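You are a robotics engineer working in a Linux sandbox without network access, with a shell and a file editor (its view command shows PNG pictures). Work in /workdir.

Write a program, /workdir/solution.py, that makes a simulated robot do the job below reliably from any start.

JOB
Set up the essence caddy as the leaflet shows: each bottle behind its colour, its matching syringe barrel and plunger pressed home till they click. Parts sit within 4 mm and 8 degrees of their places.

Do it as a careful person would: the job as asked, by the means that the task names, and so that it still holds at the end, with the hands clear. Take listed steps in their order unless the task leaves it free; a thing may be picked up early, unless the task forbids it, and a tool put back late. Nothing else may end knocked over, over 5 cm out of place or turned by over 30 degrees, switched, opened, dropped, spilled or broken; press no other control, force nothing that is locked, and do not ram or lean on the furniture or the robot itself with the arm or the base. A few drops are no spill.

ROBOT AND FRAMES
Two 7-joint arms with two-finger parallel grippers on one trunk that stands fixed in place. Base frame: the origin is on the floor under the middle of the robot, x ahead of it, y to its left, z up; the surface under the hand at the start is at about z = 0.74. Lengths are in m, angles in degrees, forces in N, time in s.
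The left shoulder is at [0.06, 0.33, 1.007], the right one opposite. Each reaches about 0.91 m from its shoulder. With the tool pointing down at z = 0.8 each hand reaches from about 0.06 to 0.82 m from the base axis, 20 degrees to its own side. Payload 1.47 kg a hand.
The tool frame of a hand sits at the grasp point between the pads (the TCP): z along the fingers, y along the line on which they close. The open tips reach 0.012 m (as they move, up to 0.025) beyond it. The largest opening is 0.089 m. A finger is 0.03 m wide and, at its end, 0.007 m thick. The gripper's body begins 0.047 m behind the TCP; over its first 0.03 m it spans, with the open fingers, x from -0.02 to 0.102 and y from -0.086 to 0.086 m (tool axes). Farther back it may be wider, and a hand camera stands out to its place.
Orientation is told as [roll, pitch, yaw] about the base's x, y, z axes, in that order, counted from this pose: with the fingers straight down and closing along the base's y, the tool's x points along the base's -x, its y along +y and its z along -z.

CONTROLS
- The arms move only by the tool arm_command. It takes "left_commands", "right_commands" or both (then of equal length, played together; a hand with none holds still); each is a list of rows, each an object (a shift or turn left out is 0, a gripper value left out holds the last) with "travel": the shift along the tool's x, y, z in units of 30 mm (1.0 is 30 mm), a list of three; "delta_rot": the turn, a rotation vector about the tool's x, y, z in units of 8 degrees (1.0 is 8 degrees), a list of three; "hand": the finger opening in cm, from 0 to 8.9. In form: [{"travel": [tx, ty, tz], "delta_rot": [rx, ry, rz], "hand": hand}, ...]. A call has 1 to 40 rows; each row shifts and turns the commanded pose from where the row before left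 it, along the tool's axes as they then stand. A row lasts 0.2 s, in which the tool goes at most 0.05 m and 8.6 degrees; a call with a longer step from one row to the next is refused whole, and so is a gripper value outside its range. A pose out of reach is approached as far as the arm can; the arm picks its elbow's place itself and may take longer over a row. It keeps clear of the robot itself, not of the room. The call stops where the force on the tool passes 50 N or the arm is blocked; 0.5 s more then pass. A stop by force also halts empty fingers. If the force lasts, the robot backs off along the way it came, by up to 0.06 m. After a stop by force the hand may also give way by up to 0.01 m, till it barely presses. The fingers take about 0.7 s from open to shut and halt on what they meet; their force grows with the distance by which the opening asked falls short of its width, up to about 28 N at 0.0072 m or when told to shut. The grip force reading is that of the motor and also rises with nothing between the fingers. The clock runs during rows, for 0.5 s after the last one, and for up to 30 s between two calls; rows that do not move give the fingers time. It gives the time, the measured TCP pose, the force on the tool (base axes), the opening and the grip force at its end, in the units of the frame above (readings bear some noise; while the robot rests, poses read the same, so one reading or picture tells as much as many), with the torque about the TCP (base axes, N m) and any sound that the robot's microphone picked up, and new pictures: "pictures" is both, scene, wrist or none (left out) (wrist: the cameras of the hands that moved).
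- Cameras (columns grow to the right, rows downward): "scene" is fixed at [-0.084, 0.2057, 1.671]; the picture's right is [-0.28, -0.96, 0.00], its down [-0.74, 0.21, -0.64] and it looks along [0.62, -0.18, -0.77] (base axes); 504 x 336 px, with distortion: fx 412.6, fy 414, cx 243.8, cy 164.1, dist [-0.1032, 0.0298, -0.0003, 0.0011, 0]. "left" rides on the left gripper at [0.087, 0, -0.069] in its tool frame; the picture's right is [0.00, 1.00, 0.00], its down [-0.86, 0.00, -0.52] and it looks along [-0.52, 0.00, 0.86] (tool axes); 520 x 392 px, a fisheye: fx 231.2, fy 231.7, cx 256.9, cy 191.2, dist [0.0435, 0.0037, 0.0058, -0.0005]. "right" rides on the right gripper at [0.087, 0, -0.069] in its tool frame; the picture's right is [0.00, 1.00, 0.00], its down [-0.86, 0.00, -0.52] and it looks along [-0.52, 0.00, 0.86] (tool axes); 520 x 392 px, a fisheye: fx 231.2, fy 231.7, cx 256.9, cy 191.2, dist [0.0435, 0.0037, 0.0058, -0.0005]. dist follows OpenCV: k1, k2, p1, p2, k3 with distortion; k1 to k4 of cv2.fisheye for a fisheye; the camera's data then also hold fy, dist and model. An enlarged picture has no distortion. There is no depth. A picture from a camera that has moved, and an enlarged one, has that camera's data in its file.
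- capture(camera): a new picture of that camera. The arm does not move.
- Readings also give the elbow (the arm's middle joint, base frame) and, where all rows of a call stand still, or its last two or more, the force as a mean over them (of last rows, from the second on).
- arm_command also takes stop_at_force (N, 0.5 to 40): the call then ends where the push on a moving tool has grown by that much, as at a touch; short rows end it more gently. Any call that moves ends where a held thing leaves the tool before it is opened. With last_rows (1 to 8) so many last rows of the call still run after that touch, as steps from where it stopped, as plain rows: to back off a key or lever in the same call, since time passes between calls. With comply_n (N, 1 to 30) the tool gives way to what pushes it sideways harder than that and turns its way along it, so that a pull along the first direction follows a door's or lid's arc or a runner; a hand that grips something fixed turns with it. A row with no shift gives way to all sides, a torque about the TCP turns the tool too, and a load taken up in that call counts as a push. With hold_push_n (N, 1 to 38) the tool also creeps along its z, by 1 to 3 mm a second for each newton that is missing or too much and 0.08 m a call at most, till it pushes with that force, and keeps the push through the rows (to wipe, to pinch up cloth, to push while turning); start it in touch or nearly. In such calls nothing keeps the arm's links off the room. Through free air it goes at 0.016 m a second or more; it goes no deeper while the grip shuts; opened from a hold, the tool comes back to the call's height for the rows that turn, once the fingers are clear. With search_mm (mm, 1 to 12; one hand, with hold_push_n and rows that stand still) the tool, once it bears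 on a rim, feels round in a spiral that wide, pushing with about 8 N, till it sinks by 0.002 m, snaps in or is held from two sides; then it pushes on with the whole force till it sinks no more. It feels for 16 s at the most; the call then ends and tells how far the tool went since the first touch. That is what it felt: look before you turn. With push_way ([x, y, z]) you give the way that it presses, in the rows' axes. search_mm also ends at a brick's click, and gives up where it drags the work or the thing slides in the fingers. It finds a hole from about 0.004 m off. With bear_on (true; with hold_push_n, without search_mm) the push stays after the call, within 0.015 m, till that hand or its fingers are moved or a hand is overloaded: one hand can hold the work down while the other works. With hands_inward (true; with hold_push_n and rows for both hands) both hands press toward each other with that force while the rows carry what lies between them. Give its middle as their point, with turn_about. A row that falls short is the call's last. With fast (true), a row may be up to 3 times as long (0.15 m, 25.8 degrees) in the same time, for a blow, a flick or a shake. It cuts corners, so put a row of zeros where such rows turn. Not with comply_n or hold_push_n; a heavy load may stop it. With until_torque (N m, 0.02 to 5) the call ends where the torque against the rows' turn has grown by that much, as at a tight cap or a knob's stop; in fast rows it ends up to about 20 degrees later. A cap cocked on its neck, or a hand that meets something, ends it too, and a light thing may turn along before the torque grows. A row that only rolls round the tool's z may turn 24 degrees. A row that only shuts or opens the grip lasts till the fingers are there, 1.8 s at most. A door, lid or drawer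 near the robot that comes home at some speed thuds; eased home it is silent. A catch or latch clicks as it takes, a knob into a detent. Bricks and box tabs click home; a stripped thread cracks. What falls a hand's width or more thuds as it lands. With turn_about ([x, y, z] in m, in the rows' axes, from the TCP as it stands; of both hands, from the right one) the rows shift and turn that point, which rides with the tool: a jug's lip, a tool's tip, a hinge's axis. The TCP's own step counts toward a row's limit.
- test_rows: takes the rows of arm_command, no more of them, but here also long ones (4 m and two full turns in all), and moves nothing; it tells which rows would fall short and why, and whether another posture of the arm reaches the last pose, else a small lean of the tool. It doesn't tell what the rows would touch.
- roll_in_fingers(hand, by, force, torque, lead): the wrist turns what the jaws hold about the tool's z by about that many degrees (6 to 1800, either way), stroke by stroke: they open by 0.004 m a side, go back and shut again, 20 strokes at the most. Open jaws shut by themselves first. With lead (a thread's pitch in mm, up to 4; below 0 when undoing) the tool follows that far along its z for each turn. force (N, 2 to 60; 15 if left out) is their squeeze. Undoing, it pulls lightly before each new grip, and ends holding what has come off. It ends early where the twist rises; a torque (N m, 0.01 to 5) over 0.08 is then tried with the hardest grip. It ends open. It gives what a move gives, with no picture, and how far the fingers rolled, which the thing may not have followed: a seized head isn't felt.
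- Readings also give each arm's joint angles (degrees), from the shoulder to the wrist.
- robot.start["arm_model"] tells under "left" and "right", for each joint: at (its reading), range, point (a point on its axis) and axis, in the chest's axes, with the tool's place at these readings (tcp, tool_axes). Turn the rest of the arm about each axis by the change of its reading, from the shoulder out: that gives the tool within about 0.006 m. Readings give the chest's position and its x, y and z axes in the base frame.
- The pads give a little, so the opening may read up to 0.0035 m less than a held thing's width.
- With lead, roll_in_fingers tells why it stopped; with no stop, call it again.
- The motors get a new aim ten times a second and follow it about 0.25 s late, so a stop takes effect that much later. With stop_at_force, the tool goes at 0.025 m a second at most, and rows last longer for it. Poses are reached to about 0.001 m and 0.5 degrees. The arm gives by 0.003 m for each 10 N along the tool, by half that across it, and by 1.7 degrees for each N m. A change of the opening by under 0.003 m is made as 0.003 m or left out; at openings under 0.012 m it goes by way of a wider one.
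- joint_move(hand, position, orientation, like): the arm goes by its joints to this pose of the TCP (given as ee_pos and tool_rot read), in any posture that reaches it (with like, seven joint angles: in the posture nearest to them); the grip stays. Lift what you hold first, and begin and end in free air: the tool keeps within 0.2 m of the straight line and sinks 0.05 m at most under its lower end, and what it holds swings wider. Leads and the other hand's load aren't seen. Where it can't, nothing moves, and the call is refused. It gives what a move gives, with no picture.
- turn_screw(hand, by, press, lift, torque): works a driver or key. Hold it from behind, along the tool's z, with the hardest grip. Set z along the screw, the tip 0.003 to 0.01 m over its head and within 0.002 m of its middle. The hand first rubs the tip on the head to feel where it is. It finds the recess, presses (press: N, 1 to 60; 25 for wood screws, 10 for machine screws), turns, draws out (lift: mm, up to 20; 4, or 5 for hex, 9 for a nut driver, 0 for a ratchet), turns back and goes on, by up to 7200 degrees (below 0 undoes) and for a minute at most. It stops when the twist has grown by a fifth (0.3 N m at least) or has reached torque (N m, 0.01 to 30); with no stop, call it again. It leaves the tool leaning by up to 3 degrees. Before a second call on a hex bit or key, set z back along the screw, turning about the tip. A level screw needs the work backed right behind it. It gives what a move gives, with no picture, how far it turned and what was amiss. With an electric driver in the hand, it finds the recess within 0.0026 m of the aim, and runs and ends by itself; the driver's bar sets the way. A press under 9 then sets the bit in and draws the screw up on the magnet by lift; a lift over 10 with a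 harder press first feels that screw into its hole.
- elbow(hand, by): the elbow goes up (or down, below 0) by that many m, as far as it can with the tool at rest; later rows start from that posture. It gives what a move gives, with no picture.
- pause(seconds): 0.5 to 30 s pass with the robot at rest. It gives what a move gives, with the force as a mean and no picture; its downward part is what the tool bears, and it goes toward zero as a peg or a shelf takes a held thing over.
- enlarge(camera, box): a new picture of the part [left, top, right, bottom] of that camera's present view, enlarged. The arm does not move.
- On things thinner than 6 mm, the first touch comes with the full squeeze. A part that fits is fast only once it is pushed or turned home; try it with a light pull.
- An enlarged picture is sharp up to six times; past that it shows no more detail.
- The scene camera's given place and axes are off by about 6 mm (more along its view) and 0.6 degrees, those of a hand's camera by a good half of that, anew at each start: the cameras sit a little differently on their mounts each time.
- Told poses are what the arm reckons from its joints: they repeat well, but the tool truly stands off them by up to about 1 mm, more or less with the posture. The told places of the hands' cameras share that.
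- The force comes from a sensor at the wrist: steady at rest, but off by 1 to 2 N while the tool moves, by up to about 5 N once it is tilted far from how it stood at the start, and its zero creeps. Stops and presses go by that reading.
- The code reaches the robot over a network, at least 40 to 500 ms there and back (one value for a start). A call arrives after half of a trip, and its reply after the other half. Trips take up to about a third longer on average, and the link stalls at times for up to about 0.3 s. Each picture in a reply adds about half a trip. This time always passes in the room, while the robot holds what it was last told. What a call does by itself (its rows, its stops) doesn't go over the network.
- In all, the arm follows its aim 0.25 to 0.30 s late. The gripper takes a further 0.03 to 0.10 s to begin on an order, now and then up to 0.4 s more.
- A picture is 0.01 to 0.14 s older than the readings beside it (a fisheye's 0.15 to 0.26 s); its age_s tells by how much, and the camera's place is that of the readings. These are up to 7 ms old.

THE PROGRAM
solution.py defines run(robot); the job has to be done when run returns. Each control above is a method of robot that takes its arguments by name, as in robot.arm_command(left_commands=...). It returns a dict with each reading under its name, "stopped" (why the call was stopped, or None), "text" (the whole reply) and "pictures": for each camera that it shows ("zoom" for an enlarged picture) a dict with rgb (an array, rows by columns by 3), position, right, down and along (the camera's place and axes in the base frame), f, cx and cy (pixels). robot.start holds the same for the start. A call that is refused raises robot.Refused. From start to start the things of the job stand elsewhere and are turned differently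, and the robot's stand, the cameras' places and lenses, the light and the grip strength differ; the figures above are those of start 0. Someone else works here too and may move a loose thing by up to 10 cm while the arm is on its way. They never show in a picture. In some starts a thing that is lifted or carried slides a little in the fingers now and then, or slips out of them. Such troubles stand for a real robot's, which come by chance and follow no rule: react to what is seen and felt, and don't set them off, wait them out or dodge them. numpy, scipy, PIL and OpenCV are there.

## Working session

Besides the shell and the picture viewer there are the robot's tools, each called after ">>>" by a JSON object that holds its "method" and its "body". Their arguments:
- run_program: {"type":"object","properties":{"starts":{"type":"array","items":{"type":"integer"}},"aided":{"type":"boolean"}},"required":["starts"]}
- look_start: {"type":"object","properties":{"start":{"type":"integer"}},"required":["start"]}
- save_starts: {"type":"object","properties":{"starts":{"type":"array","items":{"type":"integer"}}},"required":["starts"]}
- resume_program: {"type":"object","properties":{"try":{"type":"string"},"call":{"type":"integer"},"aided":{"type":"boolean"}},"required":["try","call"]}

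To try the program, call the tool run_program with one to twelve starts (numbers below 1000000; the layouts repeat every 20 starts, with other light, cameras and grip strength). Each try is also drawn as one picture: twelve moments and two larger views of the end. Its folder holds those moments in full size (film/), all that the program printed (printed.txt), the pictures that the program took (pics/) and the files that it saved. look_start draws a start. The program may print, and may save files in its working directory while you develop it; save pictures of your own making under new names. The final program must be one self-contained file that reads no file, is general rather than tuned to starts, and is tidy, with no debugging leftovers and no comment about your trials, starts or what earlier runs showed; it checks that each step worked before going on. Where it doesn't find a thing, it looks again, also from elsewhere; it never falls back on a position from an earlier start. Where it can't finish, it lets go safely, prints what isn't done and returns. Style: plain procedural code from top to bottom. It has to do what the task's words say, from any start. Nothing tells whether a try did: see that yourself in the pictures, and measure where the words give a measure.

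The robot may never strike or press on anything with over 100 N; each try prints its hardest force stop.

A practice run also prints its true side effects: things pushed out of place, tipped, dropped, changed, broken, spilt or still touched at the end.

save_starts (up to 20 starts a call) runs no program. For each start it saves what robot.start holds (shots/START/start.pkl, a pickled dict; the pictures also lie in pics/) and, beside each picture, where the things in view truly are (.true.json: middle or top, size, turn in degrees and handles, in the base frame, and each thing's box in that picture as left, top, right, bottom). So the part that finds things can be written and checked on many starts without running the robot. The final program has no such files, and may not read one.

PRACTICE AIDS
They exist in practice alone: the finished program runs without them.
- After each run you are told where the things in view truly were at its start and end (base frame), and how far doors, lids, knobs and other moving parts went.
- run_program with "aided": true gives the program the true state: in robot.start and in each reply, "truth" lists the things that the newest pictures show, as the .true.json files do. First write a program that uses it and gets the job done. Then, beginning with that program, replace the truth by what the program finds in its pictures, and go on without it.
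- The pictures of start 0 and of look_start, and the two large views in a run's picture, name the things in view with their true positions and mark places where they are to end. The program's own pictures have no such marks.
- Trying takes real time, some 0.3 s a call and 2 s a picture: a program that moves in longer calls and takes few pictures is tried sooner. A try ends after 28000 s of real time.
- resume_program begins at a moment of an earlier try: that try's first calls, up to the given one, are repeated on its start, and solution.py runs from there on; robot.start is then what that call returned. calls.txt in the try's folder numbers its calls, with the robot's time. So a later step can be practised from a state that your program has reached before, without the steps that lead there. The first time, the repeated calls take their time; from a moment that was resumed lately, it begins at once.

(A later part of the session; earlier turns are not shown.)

>>> {"method": "run_program", "body": {"starts": [1000,1001,1002,1003,1004,1005,1006,1007,1008,1009,1010,1011]}}

```text
start 1000: the simulator could not run this start; take another

start 1001: the program ran to its end; ended at 797 s after 440 calls; force stops 0; side effects: none; picture: runs/033_start1001/film.png
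truly, at the start (base frame, m): marble essence caddy middle [0.437, 0.013, 0.755], turned -88.0 degrees; red essence bottle middle [0.305, 0.227, 0.784], turned -82.0 degrees; blue essence bottle middle [0.441, 0.185, 0.784], turned -57.0 degrees; orange essence bottle middle [0.322, 0.311, 0.784], turned 136.0 degrees; red syringe barrel middle [0.355, -0.186, 0.782], turned -119.0 degrees; red syringe plunger middle [0.401, -0.211, 0.785], turned -119.0 degrees; blue syringe barrel middle [0.333, -0.226, 0.79], turned -119.0 degrees; blue syringe plunger middle [0.423, -0.171, 0.793], turned -119.0 degrees; orange syringe barrel middle [0.378, -0.145, 0.796], turned -119.0 degrees; orange syringe plunger middle [0.378, -0.251, 0.799], turned -119.0 degrees; essence caddy leaflet middle [0.607, -0.019, 0.873], turned -91.0 degrees; syringe block middle [0.378, -0.198, 0.76], turned -119.0 degrees
truly, at the end (base frame, m): marble essence caddy middle [0.437, 0.013, 0.755], turned -88.0 degrees; red essence bottle middle [0.446, 0.086, 0.792], turned -53.0 degrees; blue essence bottle middle [0.448, 0.014, 0.792], turned -60.0 degrees; orange essence bottle middle [0.45, -0.057, 0.792], turned 16.0 degrees; red syringe barrel middle [0.446, 0.086, 0.862], turned -59.0 degrees; red syringe plunger middle [0.446, 0.086, 0.878], turned -57.0 degrees; blue syringe barrel middle [0.448, 0.014, 0.87], turned -20.0 degrees; blue syringe plunger middle [0.448, 0.014, 0.886], turned -97.0 degrees; orange syringe barrel middle [0.45, -0.057, 0.876], turned 161.0 degrees; orange syringe plunger middle [0.45, -0.057, 0.892], turned -149.0 degrees; white spray pump middle [0.455, 0.53, 0.802], turned -90.0 degrees; scrap tray middle [0.345, 0.48, 0.752], turned -90.0 degrees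; pump block middle [0.455, 0.53, 0.786], turned -90.0 degrees; perfume flacon middle [0.44, 0.67, 0.787], turned -90.0 degrees; syringe block middle [0.378, -0.198, 0.76], turned -119.0 degrees
The caddy is set up.

start 1002: the program ran to its end; ended at 685 s after 429 calls; force stops 0; side effects: none; picture: runs/033_start1002/film.png
truly, at the start (base frame, m): marble essence caddy middle [0.364, 0.038, 0.755], turned -84.0 degrees; red essence bottle middle [0.307, 0.219, 0.784], turned 157.0 degrees; blue essence bottle middle [0.383, 0.204, 0.784], turned 70.0 degrees; orange essence bottle middle [0.443, 0.398, 0.784], turned 90.0 degrees; red syringe barrel middle [0.345, -0.185, 0.782], turned -88.0 degrees; red syringe plunger middle [0.397, -0.183, 0.785], turned -88.0 degrees; blue syringe barrel middle [0.347, -0.231, 0.79], turned -88.0 degrees; blue syringe plunger middle [0.395, -0.137, 0.793], turned -88.0 degrees; orange syringe barrel middle [0.343, -0.139, 0.796], turned -88.0 degrees; orange syringe plunger middle [0.399, -0.229, 0.799], turned -88.0 degrees; essence caddy leaflet middle [0.561, 0.06, 0.873], turned -90.0 degrees; syringe block middle [0.371, -0.184, 0.76], turned -88.0 degrees
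truly, at the end (base frame, m): marble essence caddy middle [0.364, 0.038, 0.755], turned -84.0 degrees; red essence bottle middle [0.369, 0.11, 0.792], turned -172.0 degrees; blue essence bottle middle [0.376, 0.039, 0.792], turned 70.0 degrees; orange essence bottle middle [0.383, -0.034, 0.792], turned -30.0 degrees; red syringe barrel middle [0.369, 0.11, 0.862], turned -22.0 degrees; blue syringe barrel middle [0.376, 0.039, 0.87], turned 7.0 degrees; blue syringe plunger middle [0.376, 0.039, 0.886], turned -103.0 degrees; orange syringe barrel middle [0.383, -0.034, 0.876], turned -22.0 degrees; orange syringe plunger middle [0.383, -0.034, 0.892], turned -114.0 degrees; white spray pump middle [0.405, 0.58, 0.802], turned -90.0 degrees; scrap tray middle [0.295, 0.53, 0.752], turned -90.0 degrees; pump block middle [0.405, 0.58, 0.786], turned -90.0 degrees; perfume flacon middle [0.39, 0.72, 0.787], turned -90.0 degrees
The caddy is set up.

start 1003: the program ran to its end; ended at 680 s after 410 calls; force stops 0; side effects: none; picture: runs/033_start1003/film.png
truly, at the start (base frame, m): marble essence caddy middle [0.389, 0.107, 0.755], turned -117.0 degrees; red essence bottle middle [0.326, 0.293, 0.784], turned -80.0 degrees; blue essence bottle middle [0.398, 0.292, 0.784], turned -106.0 degrees; orange essence bottle middle [0.465, 0.396, 0.784], turned 117.0 degrees; red syringe barrel middle [0.31, -0.112, 0.782], turned -82.0 degrees; red syringe plunger middle [0.362, -0.105, 0.785], turned -82.0 degrees; blue syringe barrel middle [0.316, -0.158, 0.79], turned -82.0 degrees; blue syringe plunger middle [0.356, -0.06, 0.793], turned -82.0 degrees; orange syringe barrel middle [0.304, -0.066, 0.796], turned -82.0 degrees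; orange syringe plunger middle [0.368, -0.151, 0.799], turned -82.0 degrees; essence caddy leaflet middle [0.612, 0.089, 0.873], turned -89.0 degrees; syringe block middle [0.336, -0.109, 0.76], turned -82.0 degrees; white spray pump middle [0.455, 0.63, 0.802], turned -90.0 degrees; scrap tray middle [0.345, 0.58, 0.752], turned -90.0 degrees; pump block middle [0.455, 0.63, 0.786], turned -90.0 degrees
truly, at the end (base frame, m): marble essence caddy middle [0.389, 0.107, 0.755], turned -117.0 degrees; red essence bottle middle [0.432, 0.166, 0.792], turned -100.0 degrees; blue essence bottle middle [0.398, 0.101, 0.792], turned 178.0 degrees; orange essence bottle middle [0.365, 0.038, 0.792], turned 77.0 degrees; red syringe barrel middle [0.432, 0.166, 0.862], turned -31.0 degrees; red syringe plunger middle [0.432, 0.166, 0.878], turned -85.0 degrees; blue syringe barrel middle [0.398, 0.101, 0.87], turned -3.0 degrees; blue syringe plunger middle [0.398, 0.101, 0.886], turned -27.0 degrees; orange syringe barrel middle [0.365, 0.038, 0.876], turned -32.0 degrees; orange syringe plunger middle [0.365, 0.038, 0.892], turned -6.0 degrees; white spray pump middle [0.455, 0.63, 0.802], turned -90.0 degrees; scrap tray middle [0.345, 0.58, 0.752], turned -90.0 degrees; pump block middle [0.455, 0.63, 0.786], turned -90.0 degrees
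The caddy is set up.

start 1004: the program ran to its end; ended at 686 s after 451 calls; force stops 0; side effects: none; picture: runs/033_start1004/film.png
truly, at the start (base frame, m): marble essence caddy middle [0.456, 0.043, 0.755], turned 71.0 degrees; red essence bottle middle [0.362, 0.265, 0.784], turned -67.0 degrees; blue essence bottle middle [0.441, 0.24, 0.784], turned 149.0 degrees; orange essence bottle middle [0.393, 0.336, 0.784], turned 13.0 degrees; red syringe barrel middle [0.448, -0.169, 0.782], turned -98.0 degrees; red syringe plunger middle [0.5, -0.177, 0.785], turned -98.0 degrees; blue syringe barrel middle [0.442, -0.215, 0.79], turned -98.0 degrees; blue syringe plunger middle [0.507, -0.132, 0.793], turned -98.0 degrees; orange syringe barrel middle [0.455, -0.124, 0.796], turned -98.0 degrees; orange syringe plunger middle [0.493, -0.223, 0.799], turned -98.0 degrees; essence caddy leaflet middle [0.653, 0.096, 0.873], turned -89.0 degrees; syringe block middle [0.474, -0.173, 0.76], turned -98.0 degrees; light switch rocker middle [0.785, 0.1, 1.193], turned to 7.0 degrees (shut -7.0, open 7.0)
truly, at the end (base frame, m): marble essence caddy middle [0.456, 0.043, 0.755], turned 71.0 degrees; red essence bottle middle [0.423, -0.023, 0.792], turned -128.0 degrees; blue essence bottle middle [0.446, 0.046, 0.792], turned 83.0 degrees; orange essence bottle middle [0.47, 0.114, 0.792], turned -37.0 degrees; red syringe barrel middle [0.423, -0.023, 0.862], turned -33.0 degrees; red syringe plunger middle [0.423, -0.023, 0.878], turned -38.0 degrees; orange syringe barrel middle [0.47, 0.114, 0.876], turned -22.0 degrees; scrap tray middle [0.395, 0.53, 0.752], turned -90.0 degrees; white spray pump middle [0.505, 0.58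, 0.802], turned -90.0 degrees; pump block middle [0.505, 0.58, 0.786], turned -90.0 degrees; perfume flacon middle [0.49, 0.72, 0.787], turned -90.0 degrees
truly, parts that move: light switch rocker turns from -7 (shut) to 7 (open) degrees: 7 at the start, 7 to 7 on the way, 7 at the end
The caddy is set up.

start 1005: the program ran to its end; ended at 664 s after 400 calls; force stops 0; side effects: none; picture: runs/033_start1005/film.png
truly, at the start (base frame, m): marble essence caddy middle [0.462, 0.045, 0.755], turned -98.0 degrees; red essence bottle middle [0.394, 0.256, 0.784], turned -72.0 degrees; blue essence bottle middle [0.465, 0.226, 0.784], turned -75.0 degrees; orange essence bottle middle [0.436, 0.35, 0.784], turned 53.0 degrees; red syringe barrel middle [0.415, -0.161, 0.782], turned -86.0 degrees; red syringe plunger middle [0.467, -0.157, 0.785], turned -86.0 degrees; blue syringe barrel middle [0.418, -0.207, 0.79], turned -86.0 degrees; blue syringe plunger middle [0.463, -0.111, 0.793], turned -86.0 degrees; orange syringe barrel middle [0.412, -0.115, 0.796], turned -86.0 degrees; orange syringe plunger middle [0.47, -0.203, 0.799], turned -86.0 degrees; syringe block middle [0.441, -0.159, 0.76], turned -86.0 degrees; essence caddy leaflet middle [0.645, 0.017, 0.873], turned -88.0 degrees; light switch rocker middle [0.785, 0.1, 1.193], turned to 7.0 degrees (shut -7.0, open 7.0)
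truly, at the end (base frame, m): marble essence caddy middle [0.462, 0.045, 0.755], turned -98.0 degrees; red essence bottle middle [0.484, 0.114, 0.792], turned -111.0 degrees; blue essence bottle middle [0.474, 0.043, 0.792], turned -125.0 degrees; orange essence bottle middle [0.463, -0.028, 0.792], turned -16.0 degrees; red syringe barrel middle [0.484, 0.114, 0.862], turned -58.0 degrees; red syringe plunger middle [0.484, 0.114, 0.878], turned -52.0 degrees; blue syringe barrel middle [0.474, 0.043, 0.87], turned -45.0 degrees; blue syringe plunger middle [0.474, 0.043, 0.886], turned -81.0 degrees; orange syringe barrel middle [0.463, -0.028, 0.876], turned -16.0 degrees; orange syringe plunger middle [0.463, -0.028, 0.892], turned -82.0 degrees; scrap tray middle [0.395, 0.53, 0.752], turned -90.0 degrees; white spray pump middle [0.505, 0.58, 0.802], turned -90.0 degrees; pump block middle [0.505, 0.58, 0.786], turned -90.0 degrees; perfume flacon middle [0.49, 0.72, 0.787], turned -90.0 degrees
truly, parts that move: light switch rocker turns from -7 (shut) to 7 (open) degrees: 7 at the start, 7 to 7 on the way, 7 at the end
The caddy is set up.

start 1006: the program ran to its end; ended at 721 s after 441 calls; force stops 0; side effects: none; picture: runs/033_start1006/film.png
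truly, at the start (base frame, m): marble essence caddy middle [0.376, 0.038, 0.755], turned -86.0 degrees; red essence bottle middle [0.246, 0.117, 0.784], turned 150.0 degrees; blue essence bottle middle [0.377, 0.212, 0.784], turned -37.0 degrees; orange essence bottle middle [0.333, 0.308, 0.784], turned -82.0 degrees; red syringe barrel middle [0.278, -0.17, 0.782], turned -101.0 degrees; red syringe plunger middle [0.329, -0.18, 0.785], turned -101.0 degrees; blue syringe barrel middle [0.269, -0.215, 0.79], turned -101.0 degrees; blue syringe plunger middle [0.338, -0.135, 0.793], turned -101.0 degrees; orange syringe barrel middle [0.287, -0.125, 0.796], turned -101.0 degrees; orange syringe plunger middle [0.32, -0.225, 0.799], turned -101.0 degrees; essence caddy leaflet middle [0.557, 0.045, 0.873], turned -91.0 degrees; syringe block middle [0.304, -0.175, 0.76], turned -101.0 degrees
truly, at the end (base frame, m): marble essence caddy middle [0.376, 0.038, 0.755], turned -86.0 degrees; red essence bottle middle [0.381, 0.111, 0.792], turned 90.0 degrees; blue essence bottle middle [0.387, 0.038, 0.792], turned -38.0 degrees; orange essence bottle middle [0.393, -0.034, 0.792], turned 127.0 degrees; red syringe barrel middle [0.381, 0.111, 0.862], turned 179.0 degrees; red syringe plunger middle [0.381, 0.111, 0.878], turned -133.0 degrees; blue syringe barrel middle [0.387, 0.038, 0.87], turned 150.0 degrees; blue syringe plunger middle [0.387, 0.038, 0.886], turned -135.0 degrees; orange syringe barrel middle [0.392, -0.034, 0.876], turned -178.0 degrees; orange syringe plunger middle [0.392, -0.034, 0.892], turned -161.0 degrees; white spray pump middle [0.405, 0.58, 0.802], turned -90.0 degrees; scrap tray middle [0.295, 0.53, 0.752], turned -90.0 degrees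; pump block middle [0.405, 0.58, 0.786], turned -90.0 degrees; perfume flacon middle [0.39, 0.72, 0.787], turned -90.0 degrees; syringe block middle [0.303, -0.175, 0.76], turned -101.0 degrees
The caddy is set up.

start 1007: the program ran to its end; ended at 813 s after 453 calls; force stops 0; side effects: none; picture: runs/033_start1007/film.png
truly, at the start (base frame, m): marble essence caddy middle [0.378, -0.022, 0.755], turned -83.0 degrees; red essence bottle middle [0.313, 0.164, 0.784], turned 125.0 degrees; blue essence bottle middle [0.469, 0.174, 0.784], turned -76.0 degrees; orange essence bottle middle [0.363, 0.286, 0.784], turned -81.0 degrees; red syringe barrel middle [0.34, -0.256, 0.782], turned -62.0 degrees; red syringe plunger middle [0.386, -0.231, 0.785], turned -62.0 degrees; blue syringe barrel middle [0.362, -0.296, 0.79], turned -62.0 degrees; blue syringe plunger middle [0.365, -0.191, 0.793], turned -62.0 degrees; orange syringe barrel middle [0.319, -0.215, 0.796], turned -62.0 degrees; orange syringe plunger middle [0.408, -0.272, 0.799], turned -62.0 degrees; light switch rocker middle [0.686, 0.0, 1.193], turned to 7.0 degrees (shut -7.0, open 7.0); essence caddy leaflet middle [0.555, -0.093, 0.873], turned -90.0 degrees; syringe block middle [0.363, -0.244, 0.76], turned -62.0 degrees
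truly, at the end (base frame, m): marble essence caddy middle [0.378, -0.022, 0.755], turned -83.0 degrees; red essence bottle middle [0.38, 0.051, 0.792], turned 156.0 degrees; blue essence bottle middle [0.389, -0.02, 0.792], turned -135.0 degrees; orange essence bottle middle [0.399, -0.092, 0.792], turned -173.0 degrees; red syringe barrel middle [0.38, 0.051, 0.862], turned 48.0 degrees; blue syringe barrel middle [0.389, -0.02, 0.87], turned 58.0 degrees; blue syringe plunger middle [0.389, -0.02, 0.886], turned 5.0 degrees; orange syringe barrel middle [0.399, -0.092, 0.876], turned -122.0 degrees; orange syringe plunger middle [0.399, -0.092, 0.892], turned -2.0 degrees; white spray pump middle [0.405, 0.48, 0.802], turned -90.0 degrees; pump block middle [0.405, 0.48, 0.786], turned -90.0 degrees; scrap tray middle [0.295, 0.43, 0.752], turned -90.0 degrees; perfume flacon middle [0.39, 0.62, 0.787], turned -90.0 degrees; syringe block middle [0.363, -0.244, 0.76], turned -62.0 degrees; perfume flacon leaflet middle [0.56, 0.62, 0.873], turned -90.0 degrees; clogged spray pump middle [0.27, 0.78, 0.746], turned -90.0 degrees
truly, parts that move: light switch rocker turns from -7 (shut) to 7 (open) degrees: 7 at the start, 7 to 7 on the way, 7 at the end
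The caddy is set up.

start 1008: the program ran to its end; ended at 816 s after 535 calls; force stops 0; side effects: none; picture: runs/033_start1008/film.png
truly, at the start (base frame, m): marble essence caddy middle [0.549, 0.05, 0.755], turned -83.0 degrees; red essence bottle middle [0.527, 0.296, 0.784], turned -63.0 degrees; blue essence bottle middle [0.527, 0.216, 0.784], turned -101.0 degrees; orange essence bottle middle [0.517, 0.391, 0.784], turned -59.0 degrees; red syringe barrel middle [0.496, -0.169, 0.782], turned -100.0 degrees; red syringe plunger middle [0.548, -0.178, 0.785], turned -100.0 degrees; blue syringe barrel middle [0.489, -0.214, 0.79], turned -100.0 degrees; blue syringe plunger middle [0.555, -0.132, 0.793], turned -100.0 degrees; orange syringe barrel middle [0.504, -0.124, 0.796], turned -100.0 degrees; orange syringe plunger middle [0.54, -0.223, 0.799], turned -100.0 degrees; syringe block middle [0.522, -0.173, 0.76], turned -100.0 degrees; essence caddy leaflet middle [0.743, 0.071, 0.873], turned -92.0 degrees; scrap tray middle [0.495, 0.53, 0.752], turned -90.0 degrees; white spray pump middle [0.605, 0.58, 0.802], turned -90.0 degrees; pump block middle [0.605, 0.58, 0.786], turned -90.0 degrees
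truly, at the end (base frame, m): marble essence caddy middle [0.549, 0.05, 0.755], turned -84.0 degrees; red essence bottle middle [0.552, 0.124, 0.792], turned -61.0 degrees; blue essence bottle middle [0.561, 0.052, 0.792], turned -83.0 degrees; orange essence bottle middle [0.567, -0.02, 0.792], turned -131.0 degrees; red syringe barrel middle [0.552, 0.124, 0.862], turned -58.0 degrees; red syringe plunger middle [0.552, 0.124, 0.878], turned -84.0 degrees; blue syringe barrel middle [0.561, 0.052, 0.87], turned -14.0 degrees; blue syringe plunger middle [0.561, 0.052, 0.886], turned -99.0 degrees; orange syringe barrel middle [0.567, -0.02, 0.876], turned -44.0 degrees; orange syringe plunger middle [0.567, -0.02, 0.892], turned -94.0 degrees; scrap tray middle [0.495, 0.53, 0.752], turned -90.0 degrees; white spray pump middle [0.605, 0.58, 0.802], turned -90.0 degrees
The caddy is set up.

start 1009: the program ran to its end; ended at 732 s after 446 calls; force stops 0; side effects: none; picture: runs/033_start1009/film.png
truly, at the start (base frame, m): marble essence caddy middle [0.437, 0.039, 0.755], turned -87.0 degrees; red essence bottle middle [0.366, 0.264, 0.784], turned 175.0 degrees; blue essence bottle middle [0.437, 0.205, 0.784], turned -162.0 degrees; orange essence bottle middle [0.433, 0.328, 0.784], turned -89.0 degrees; red syringe barrel middle [0.385, -0.175, 0.782], turned -88.0 degrees; red syringe plunger middle [0.437, -0.173, 0.785], turned -88.0 degrees; blue syringe barrel middle [0.387, -0.221, 0.79], turned -88.0 degrees; blue syringe plunger middle [0.436, -0.127, 0.793], turned -88.0 degrees; orange syringe barrel middle [0.384, -0.129, 0.796], turned -88.0 degrees; orange syringe plunger middle [0.439, -0.219, 0.799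], turned -88.0 degrees; syringe block middle [0.411, -0.174, 0.76], turned -88.0 degrees; essence caddy leaflet middle [0.661, 0.06, 0.873], turned -90.0 degrees; light switch rocker middle [0.785, 0.1, 1.193], turned to 7.0 degrees (shut -7.0, open 7.0)
truly, at the end (base frame, m): marble essence caddy middle [0.437, 0.039, 0.755], turned -87.0 degrees; red essence bottle middle [0.445, 0.111, 0.792], turned 85.0 degrees; blue essence bottle middle [0.448, 0.039, 0.792], turned -161.0 degrees; orange essence bottle middle [0.452, -0.033, 0.792], turned -179.0 degrees; red syringe barrel middle [0.444, 0.111, 0.862], turned -38.0 degrees; red syringe plunger middle [0.444, 0.111, 0.878], turned -58.0 degrees; blue syringe barrel middle [0.448, 0.039, 0.87], turned -9.0 degrees; blue syringe plunger middle [0.448, 0.039, 0.886], turned -37.0 degrees; orange syringe barrel middle [0.452, -0.033, 0.876], turned -19.0 degrees; orange syringe plunger middle [0.452, -0.033, 0.892], turned -80.0 degrees; scrap tray middle [0.395, 0.53, 0.752], turned -90.0 degrees; white spray pump middle [0.505, 0.58, 0.802], turned -90.0 degrees; pump block middle [0.505, 0.58, 0.786], turned -90.0 degrees; perfume flacon middle [0.49, 0.72, 0.787], turned -90.0 degrees
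truly, parts that move: light switch rocker turns from -7 (shut) to 7 (open) degrees: 7 at the start, 7 to 7 on the way, 7 at the end
The caddy is set up.

start 1010: the program ran to its end; ended at 718 s after 426 calls; force stops 0; side effects: none; picture: runs/033_start1010/film.png
truly, at the start (base frame, m): marble essence caddy middle [0.338, 0.104, 0.755], turned -112.0 degrees; red essence bottle middle [0.262, 0.283, 0.784], turned -94.0 degrees; blue essence bottle middle [0.338, 0.294, 0.784], turned 64.0 degrees; orange essence bottle middle [0.43, 0.412, 0.784], turned -66.0 degrees; red syringe barrel middle [0.253, -0.125, 0.782], turned -87.0 degrees; red syringe plunger middle [0.305, -0.122, 0.785], turned -87.0 degrees; blue syringe barrel middle [0.255, -0.171, 0.79], turned -87.0 degrees; blue syringe plunger middle [0.302, -0.076, 0.793], turned -87.0 degrees; orange syringe barrel middle [0.251, -0.079, 0.796], turned -87.0 degrees; orange syringe plunger middle [0.307, -0.168, 0.799], turned -87.0 degrees; essence caddy leaflet middle [0.563, 0.107, 0.873], turned -90.0 degrees; light switch rocker middle [0.685, 0.15, 1.193], turned to 7.0 degrees (shut -7.0, open 7.0); syringe block middle [0.279, -0.124, 0.76], turned -87.0 degrees
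truly, at the end (base frame, m): marble essence caddy middle [0.338, 0.104, 0.755], turned -112.0 degrees; red essence bottle middle [0.376, 0.166, 0.792], turned 66.0 degrees; blue essence bottle middle [0.349, 0.099, 0.792], turned -66.0 degrees; orange essence bottle middle [0.322, 0.032, 0.792], turned -140.0 degrees; red syringe barrel middle [0.376, 0.166, 0.862], turned 20.0 degrees; red syringe plunger middle [0.376, 0.166, 0.878], turned -7.0 degrees; blue syringe barrel middle [0.349, 0.099, 0.87], turned 165.0 degrees; blue syringe plunger middle [0.349, 0.099, 0.886], turned -116.0 degrees; orange syringe barrel middle [0.322, 0.032, 0.876], turned -176.0 degrees; orange syringe plunger middle [0.322, 0.032, 0.892], turned 2.0 degrees; scrap tray middle [0.295, 0.58, 0.752], turned -90.0 degrees; pump block middle [0.405, 0.63, 0.786], turned -90.0 degrees
truly, parts that move: light switch rocker turns from -7 (shut) to 7 (open) degrees: 7 at the start, 7 to 7 on the way, 7 at the end
The caddy is set up.

start 1011: the program ran to its end; ended at 697 s after 431 calls; force stops 0; side effects: none; picture: runs/033_start1011/film.png
truly, at the start (base frame, m): marble essence caddy middle [0.417, 0.056, 0.755], turned -95.0 degrees; red essence bottle middle [0.403, 0.303, 0.784], turned -97.0 degrees; blue essence bottle middle [0.429, 0.23, 0.784], turned -60.0 degrees; orange essence bottle middle [0.32, 0.348, 0.784], turned -150.0 degrees; red syringe barrel middle [0.384, -0.172, 0.782], turned -63.0 degrees; red syringe plunger middle [0.431, -0.148, 0.785], turned -63.0 degrees; blue syringe barrel middle [0.405, -0.213, 0.79], turned -63.0 degrees; blue syringe plunger middle [0.41, -0.107, 0.793], turned -63.0 degrees; orange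 syringe barrel middle [0.363, -0.13, 0.796], turned -63.0 degrees; orange syringe plunger middle [0.451, -0.189, 0.799], turned -63.0 degrees; syringe block middle [0.407, -0.16, 0.76], turned -63.0 degrees; essence caddy leaflet middle [0.598, 0.038, 0.873], turned -88.0 degrees
truly, at the end (base frame, m): marble essence caddy middle [0.417, 0.056, 0.755], turned -95.0 degrees; red essence bottle middle [0.435, 0.128, 0.792], turned -157.0 degrees; blue essence bottle middle [0.429, 0.056, 0.792], turned -70.0 degrees; orange essence bottle middle [0.422, -0.016, 0.792], turned 114.0 degrees; red syringe barrel middle [0.435, 0.128, 0.862], turned -22.0 degrees; red syringe plunger middle [0.435, 0.128, 0.878], turned -47.0 degrees; blue syringe barrel middle [0.429, 0.056, 0.87], turned -32.0 degrees; blue syringe plunger middle [0.429, 0.056, 0.886], turned -25.0 degrees; orange syringe barrel middle [0.422, -0.016, 0.876], turned 3.0 degrees; orange syringe plunger middle [0.422, -0.016, 0.892], turned -3.0 degrees; white spray pump middle [0.455, 0.58, 0.802], turned -90.0 degrees; scrap tray middle [0.345, 0.53, 0.752], turned -90.0 degrees; pump block middle [0.455, 0.58, 0.786], turned -90.0 degrees; perfume flacon middle [0.44, 0.72, 0.787], turned -90.0 degrees
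The caddy is set up.
```

```bash
cd /workdir; ls runs/033_start1004 runs/033_start1004/film; head -5 runs/033_start1008/calls.txt | cut -c1-200; grep -c . runs/033_*/calls.txt | paste -s; grep -l -i -E "left the tool|thud" runs/033_*/calls.txt; cat runs/033_start1000/printed.txt 2>/dev/null | head
```

```text
runs/033_start1004:
calls.txt
film
film.png
pics
printed.txt
solution.py

runs/033_start1004/film:
00_0s.png
01_28s.png
02_66s.png
03_91s.png
04_118s.png
05_168s.png
06_213s.png
07_294s.png
08_365s.png
09_454s.png
10_624s.png
11_686s.png
1 1.4 s arm_command
2 2.7 s arm_command
3 8.1 s arm_command
4 9.1 s arm_command
5 10.8 s joint_move
runs/033_start1001/calls.txt:440	runs/033_start1002/calls.txt:429	runs/033_start1003/calls.txt:410	runs/033_start1004/calls.txt:451	runs/033_start1005/calls.txt:400	runs/033_start1006/calls.txt:441	runs/033_start1007/calls.txt:453	runs/033_start1008/calls.txt:535	runs/033_start1009/calls.txt:446	runs/033_start1010/calls.txt:426	runs/033_start1011/calls.txt:431
```

View /workdir/runs/033_start1004/film.png

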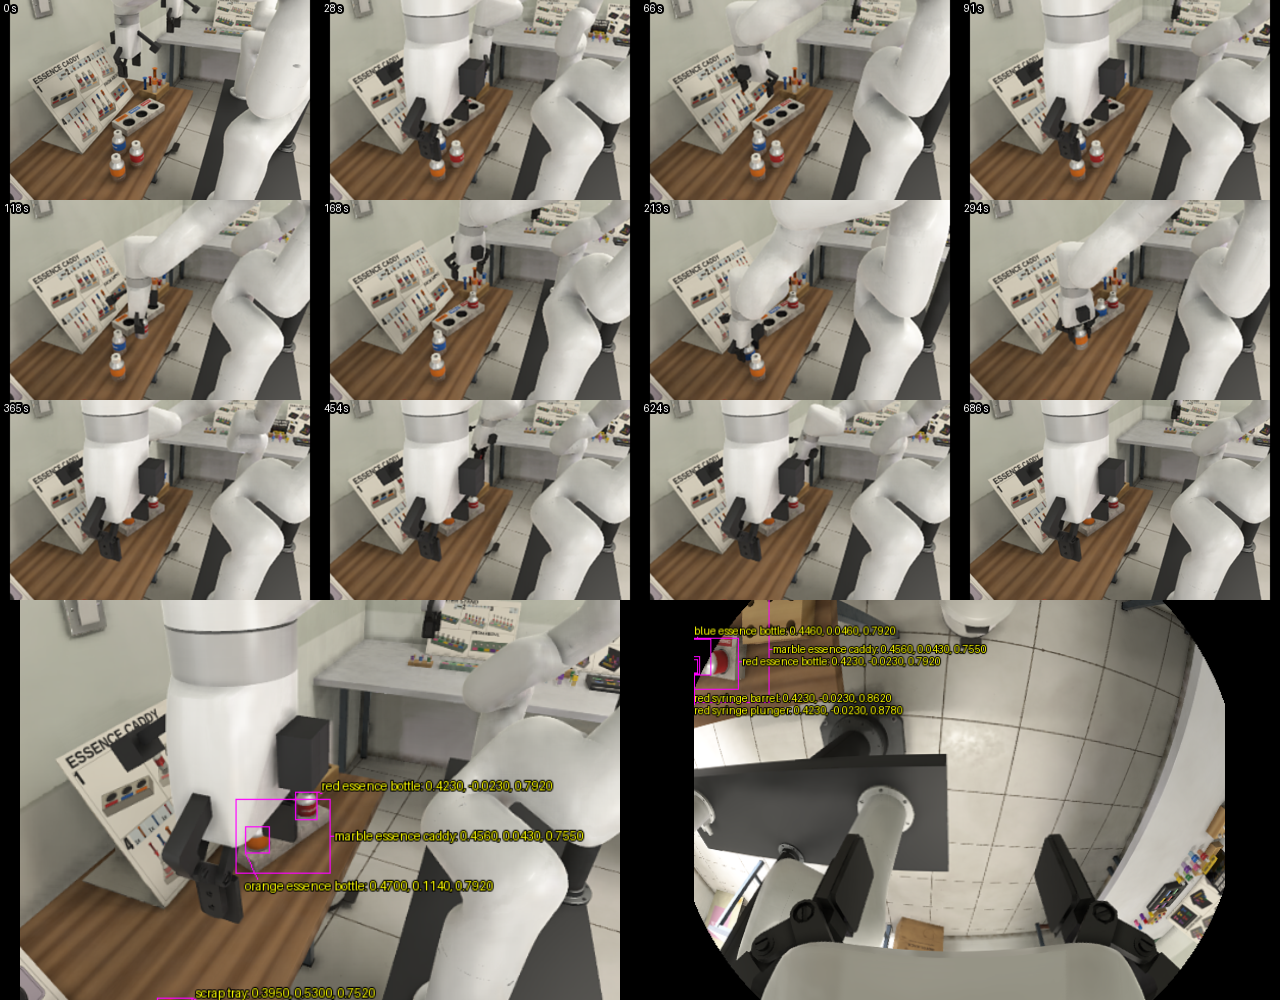

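```bash
cd /workdir; cmp solution.py final_v4.py && echo same; wc -l solution.py; ls runs | tail -20; ls runs/033_start1004 runs/033_start1004/film; ls runs/033_start1004/pics | tail -12
```

```text
same
1160 solution.py
031_start9
032_start110
032_start111
032_start112
032_start114
032_start115
032_start116
032_start117
032_start119
033_start1001
033_start1002
033_start1003
033_start1004
033_start1005
033_start1006
033_start1007
033_start1008
033_start1009
033_start1010
033_start1011
runs/033_start1004:
calls.txt
film
film.png
pics
printed.txt
solution.py

runs/033_start1004/film:
00_0s.png
01_28s.png
02_66s.png
03_91s.png
04_118s.png
05_168s.png
06_213s.png
07_294s.png
08_365s.png
09_454s.png
10_624s.png
11_686s.png
417_zoom.json
417_zoom.png
422_zoom.json
422_zoom.png
429_zoom.json
429_zoom.png
461_zoom.json
461_zoom.png
468_zoom.json
468_zoom.png
475_zoom.json
475_zoom.png
```

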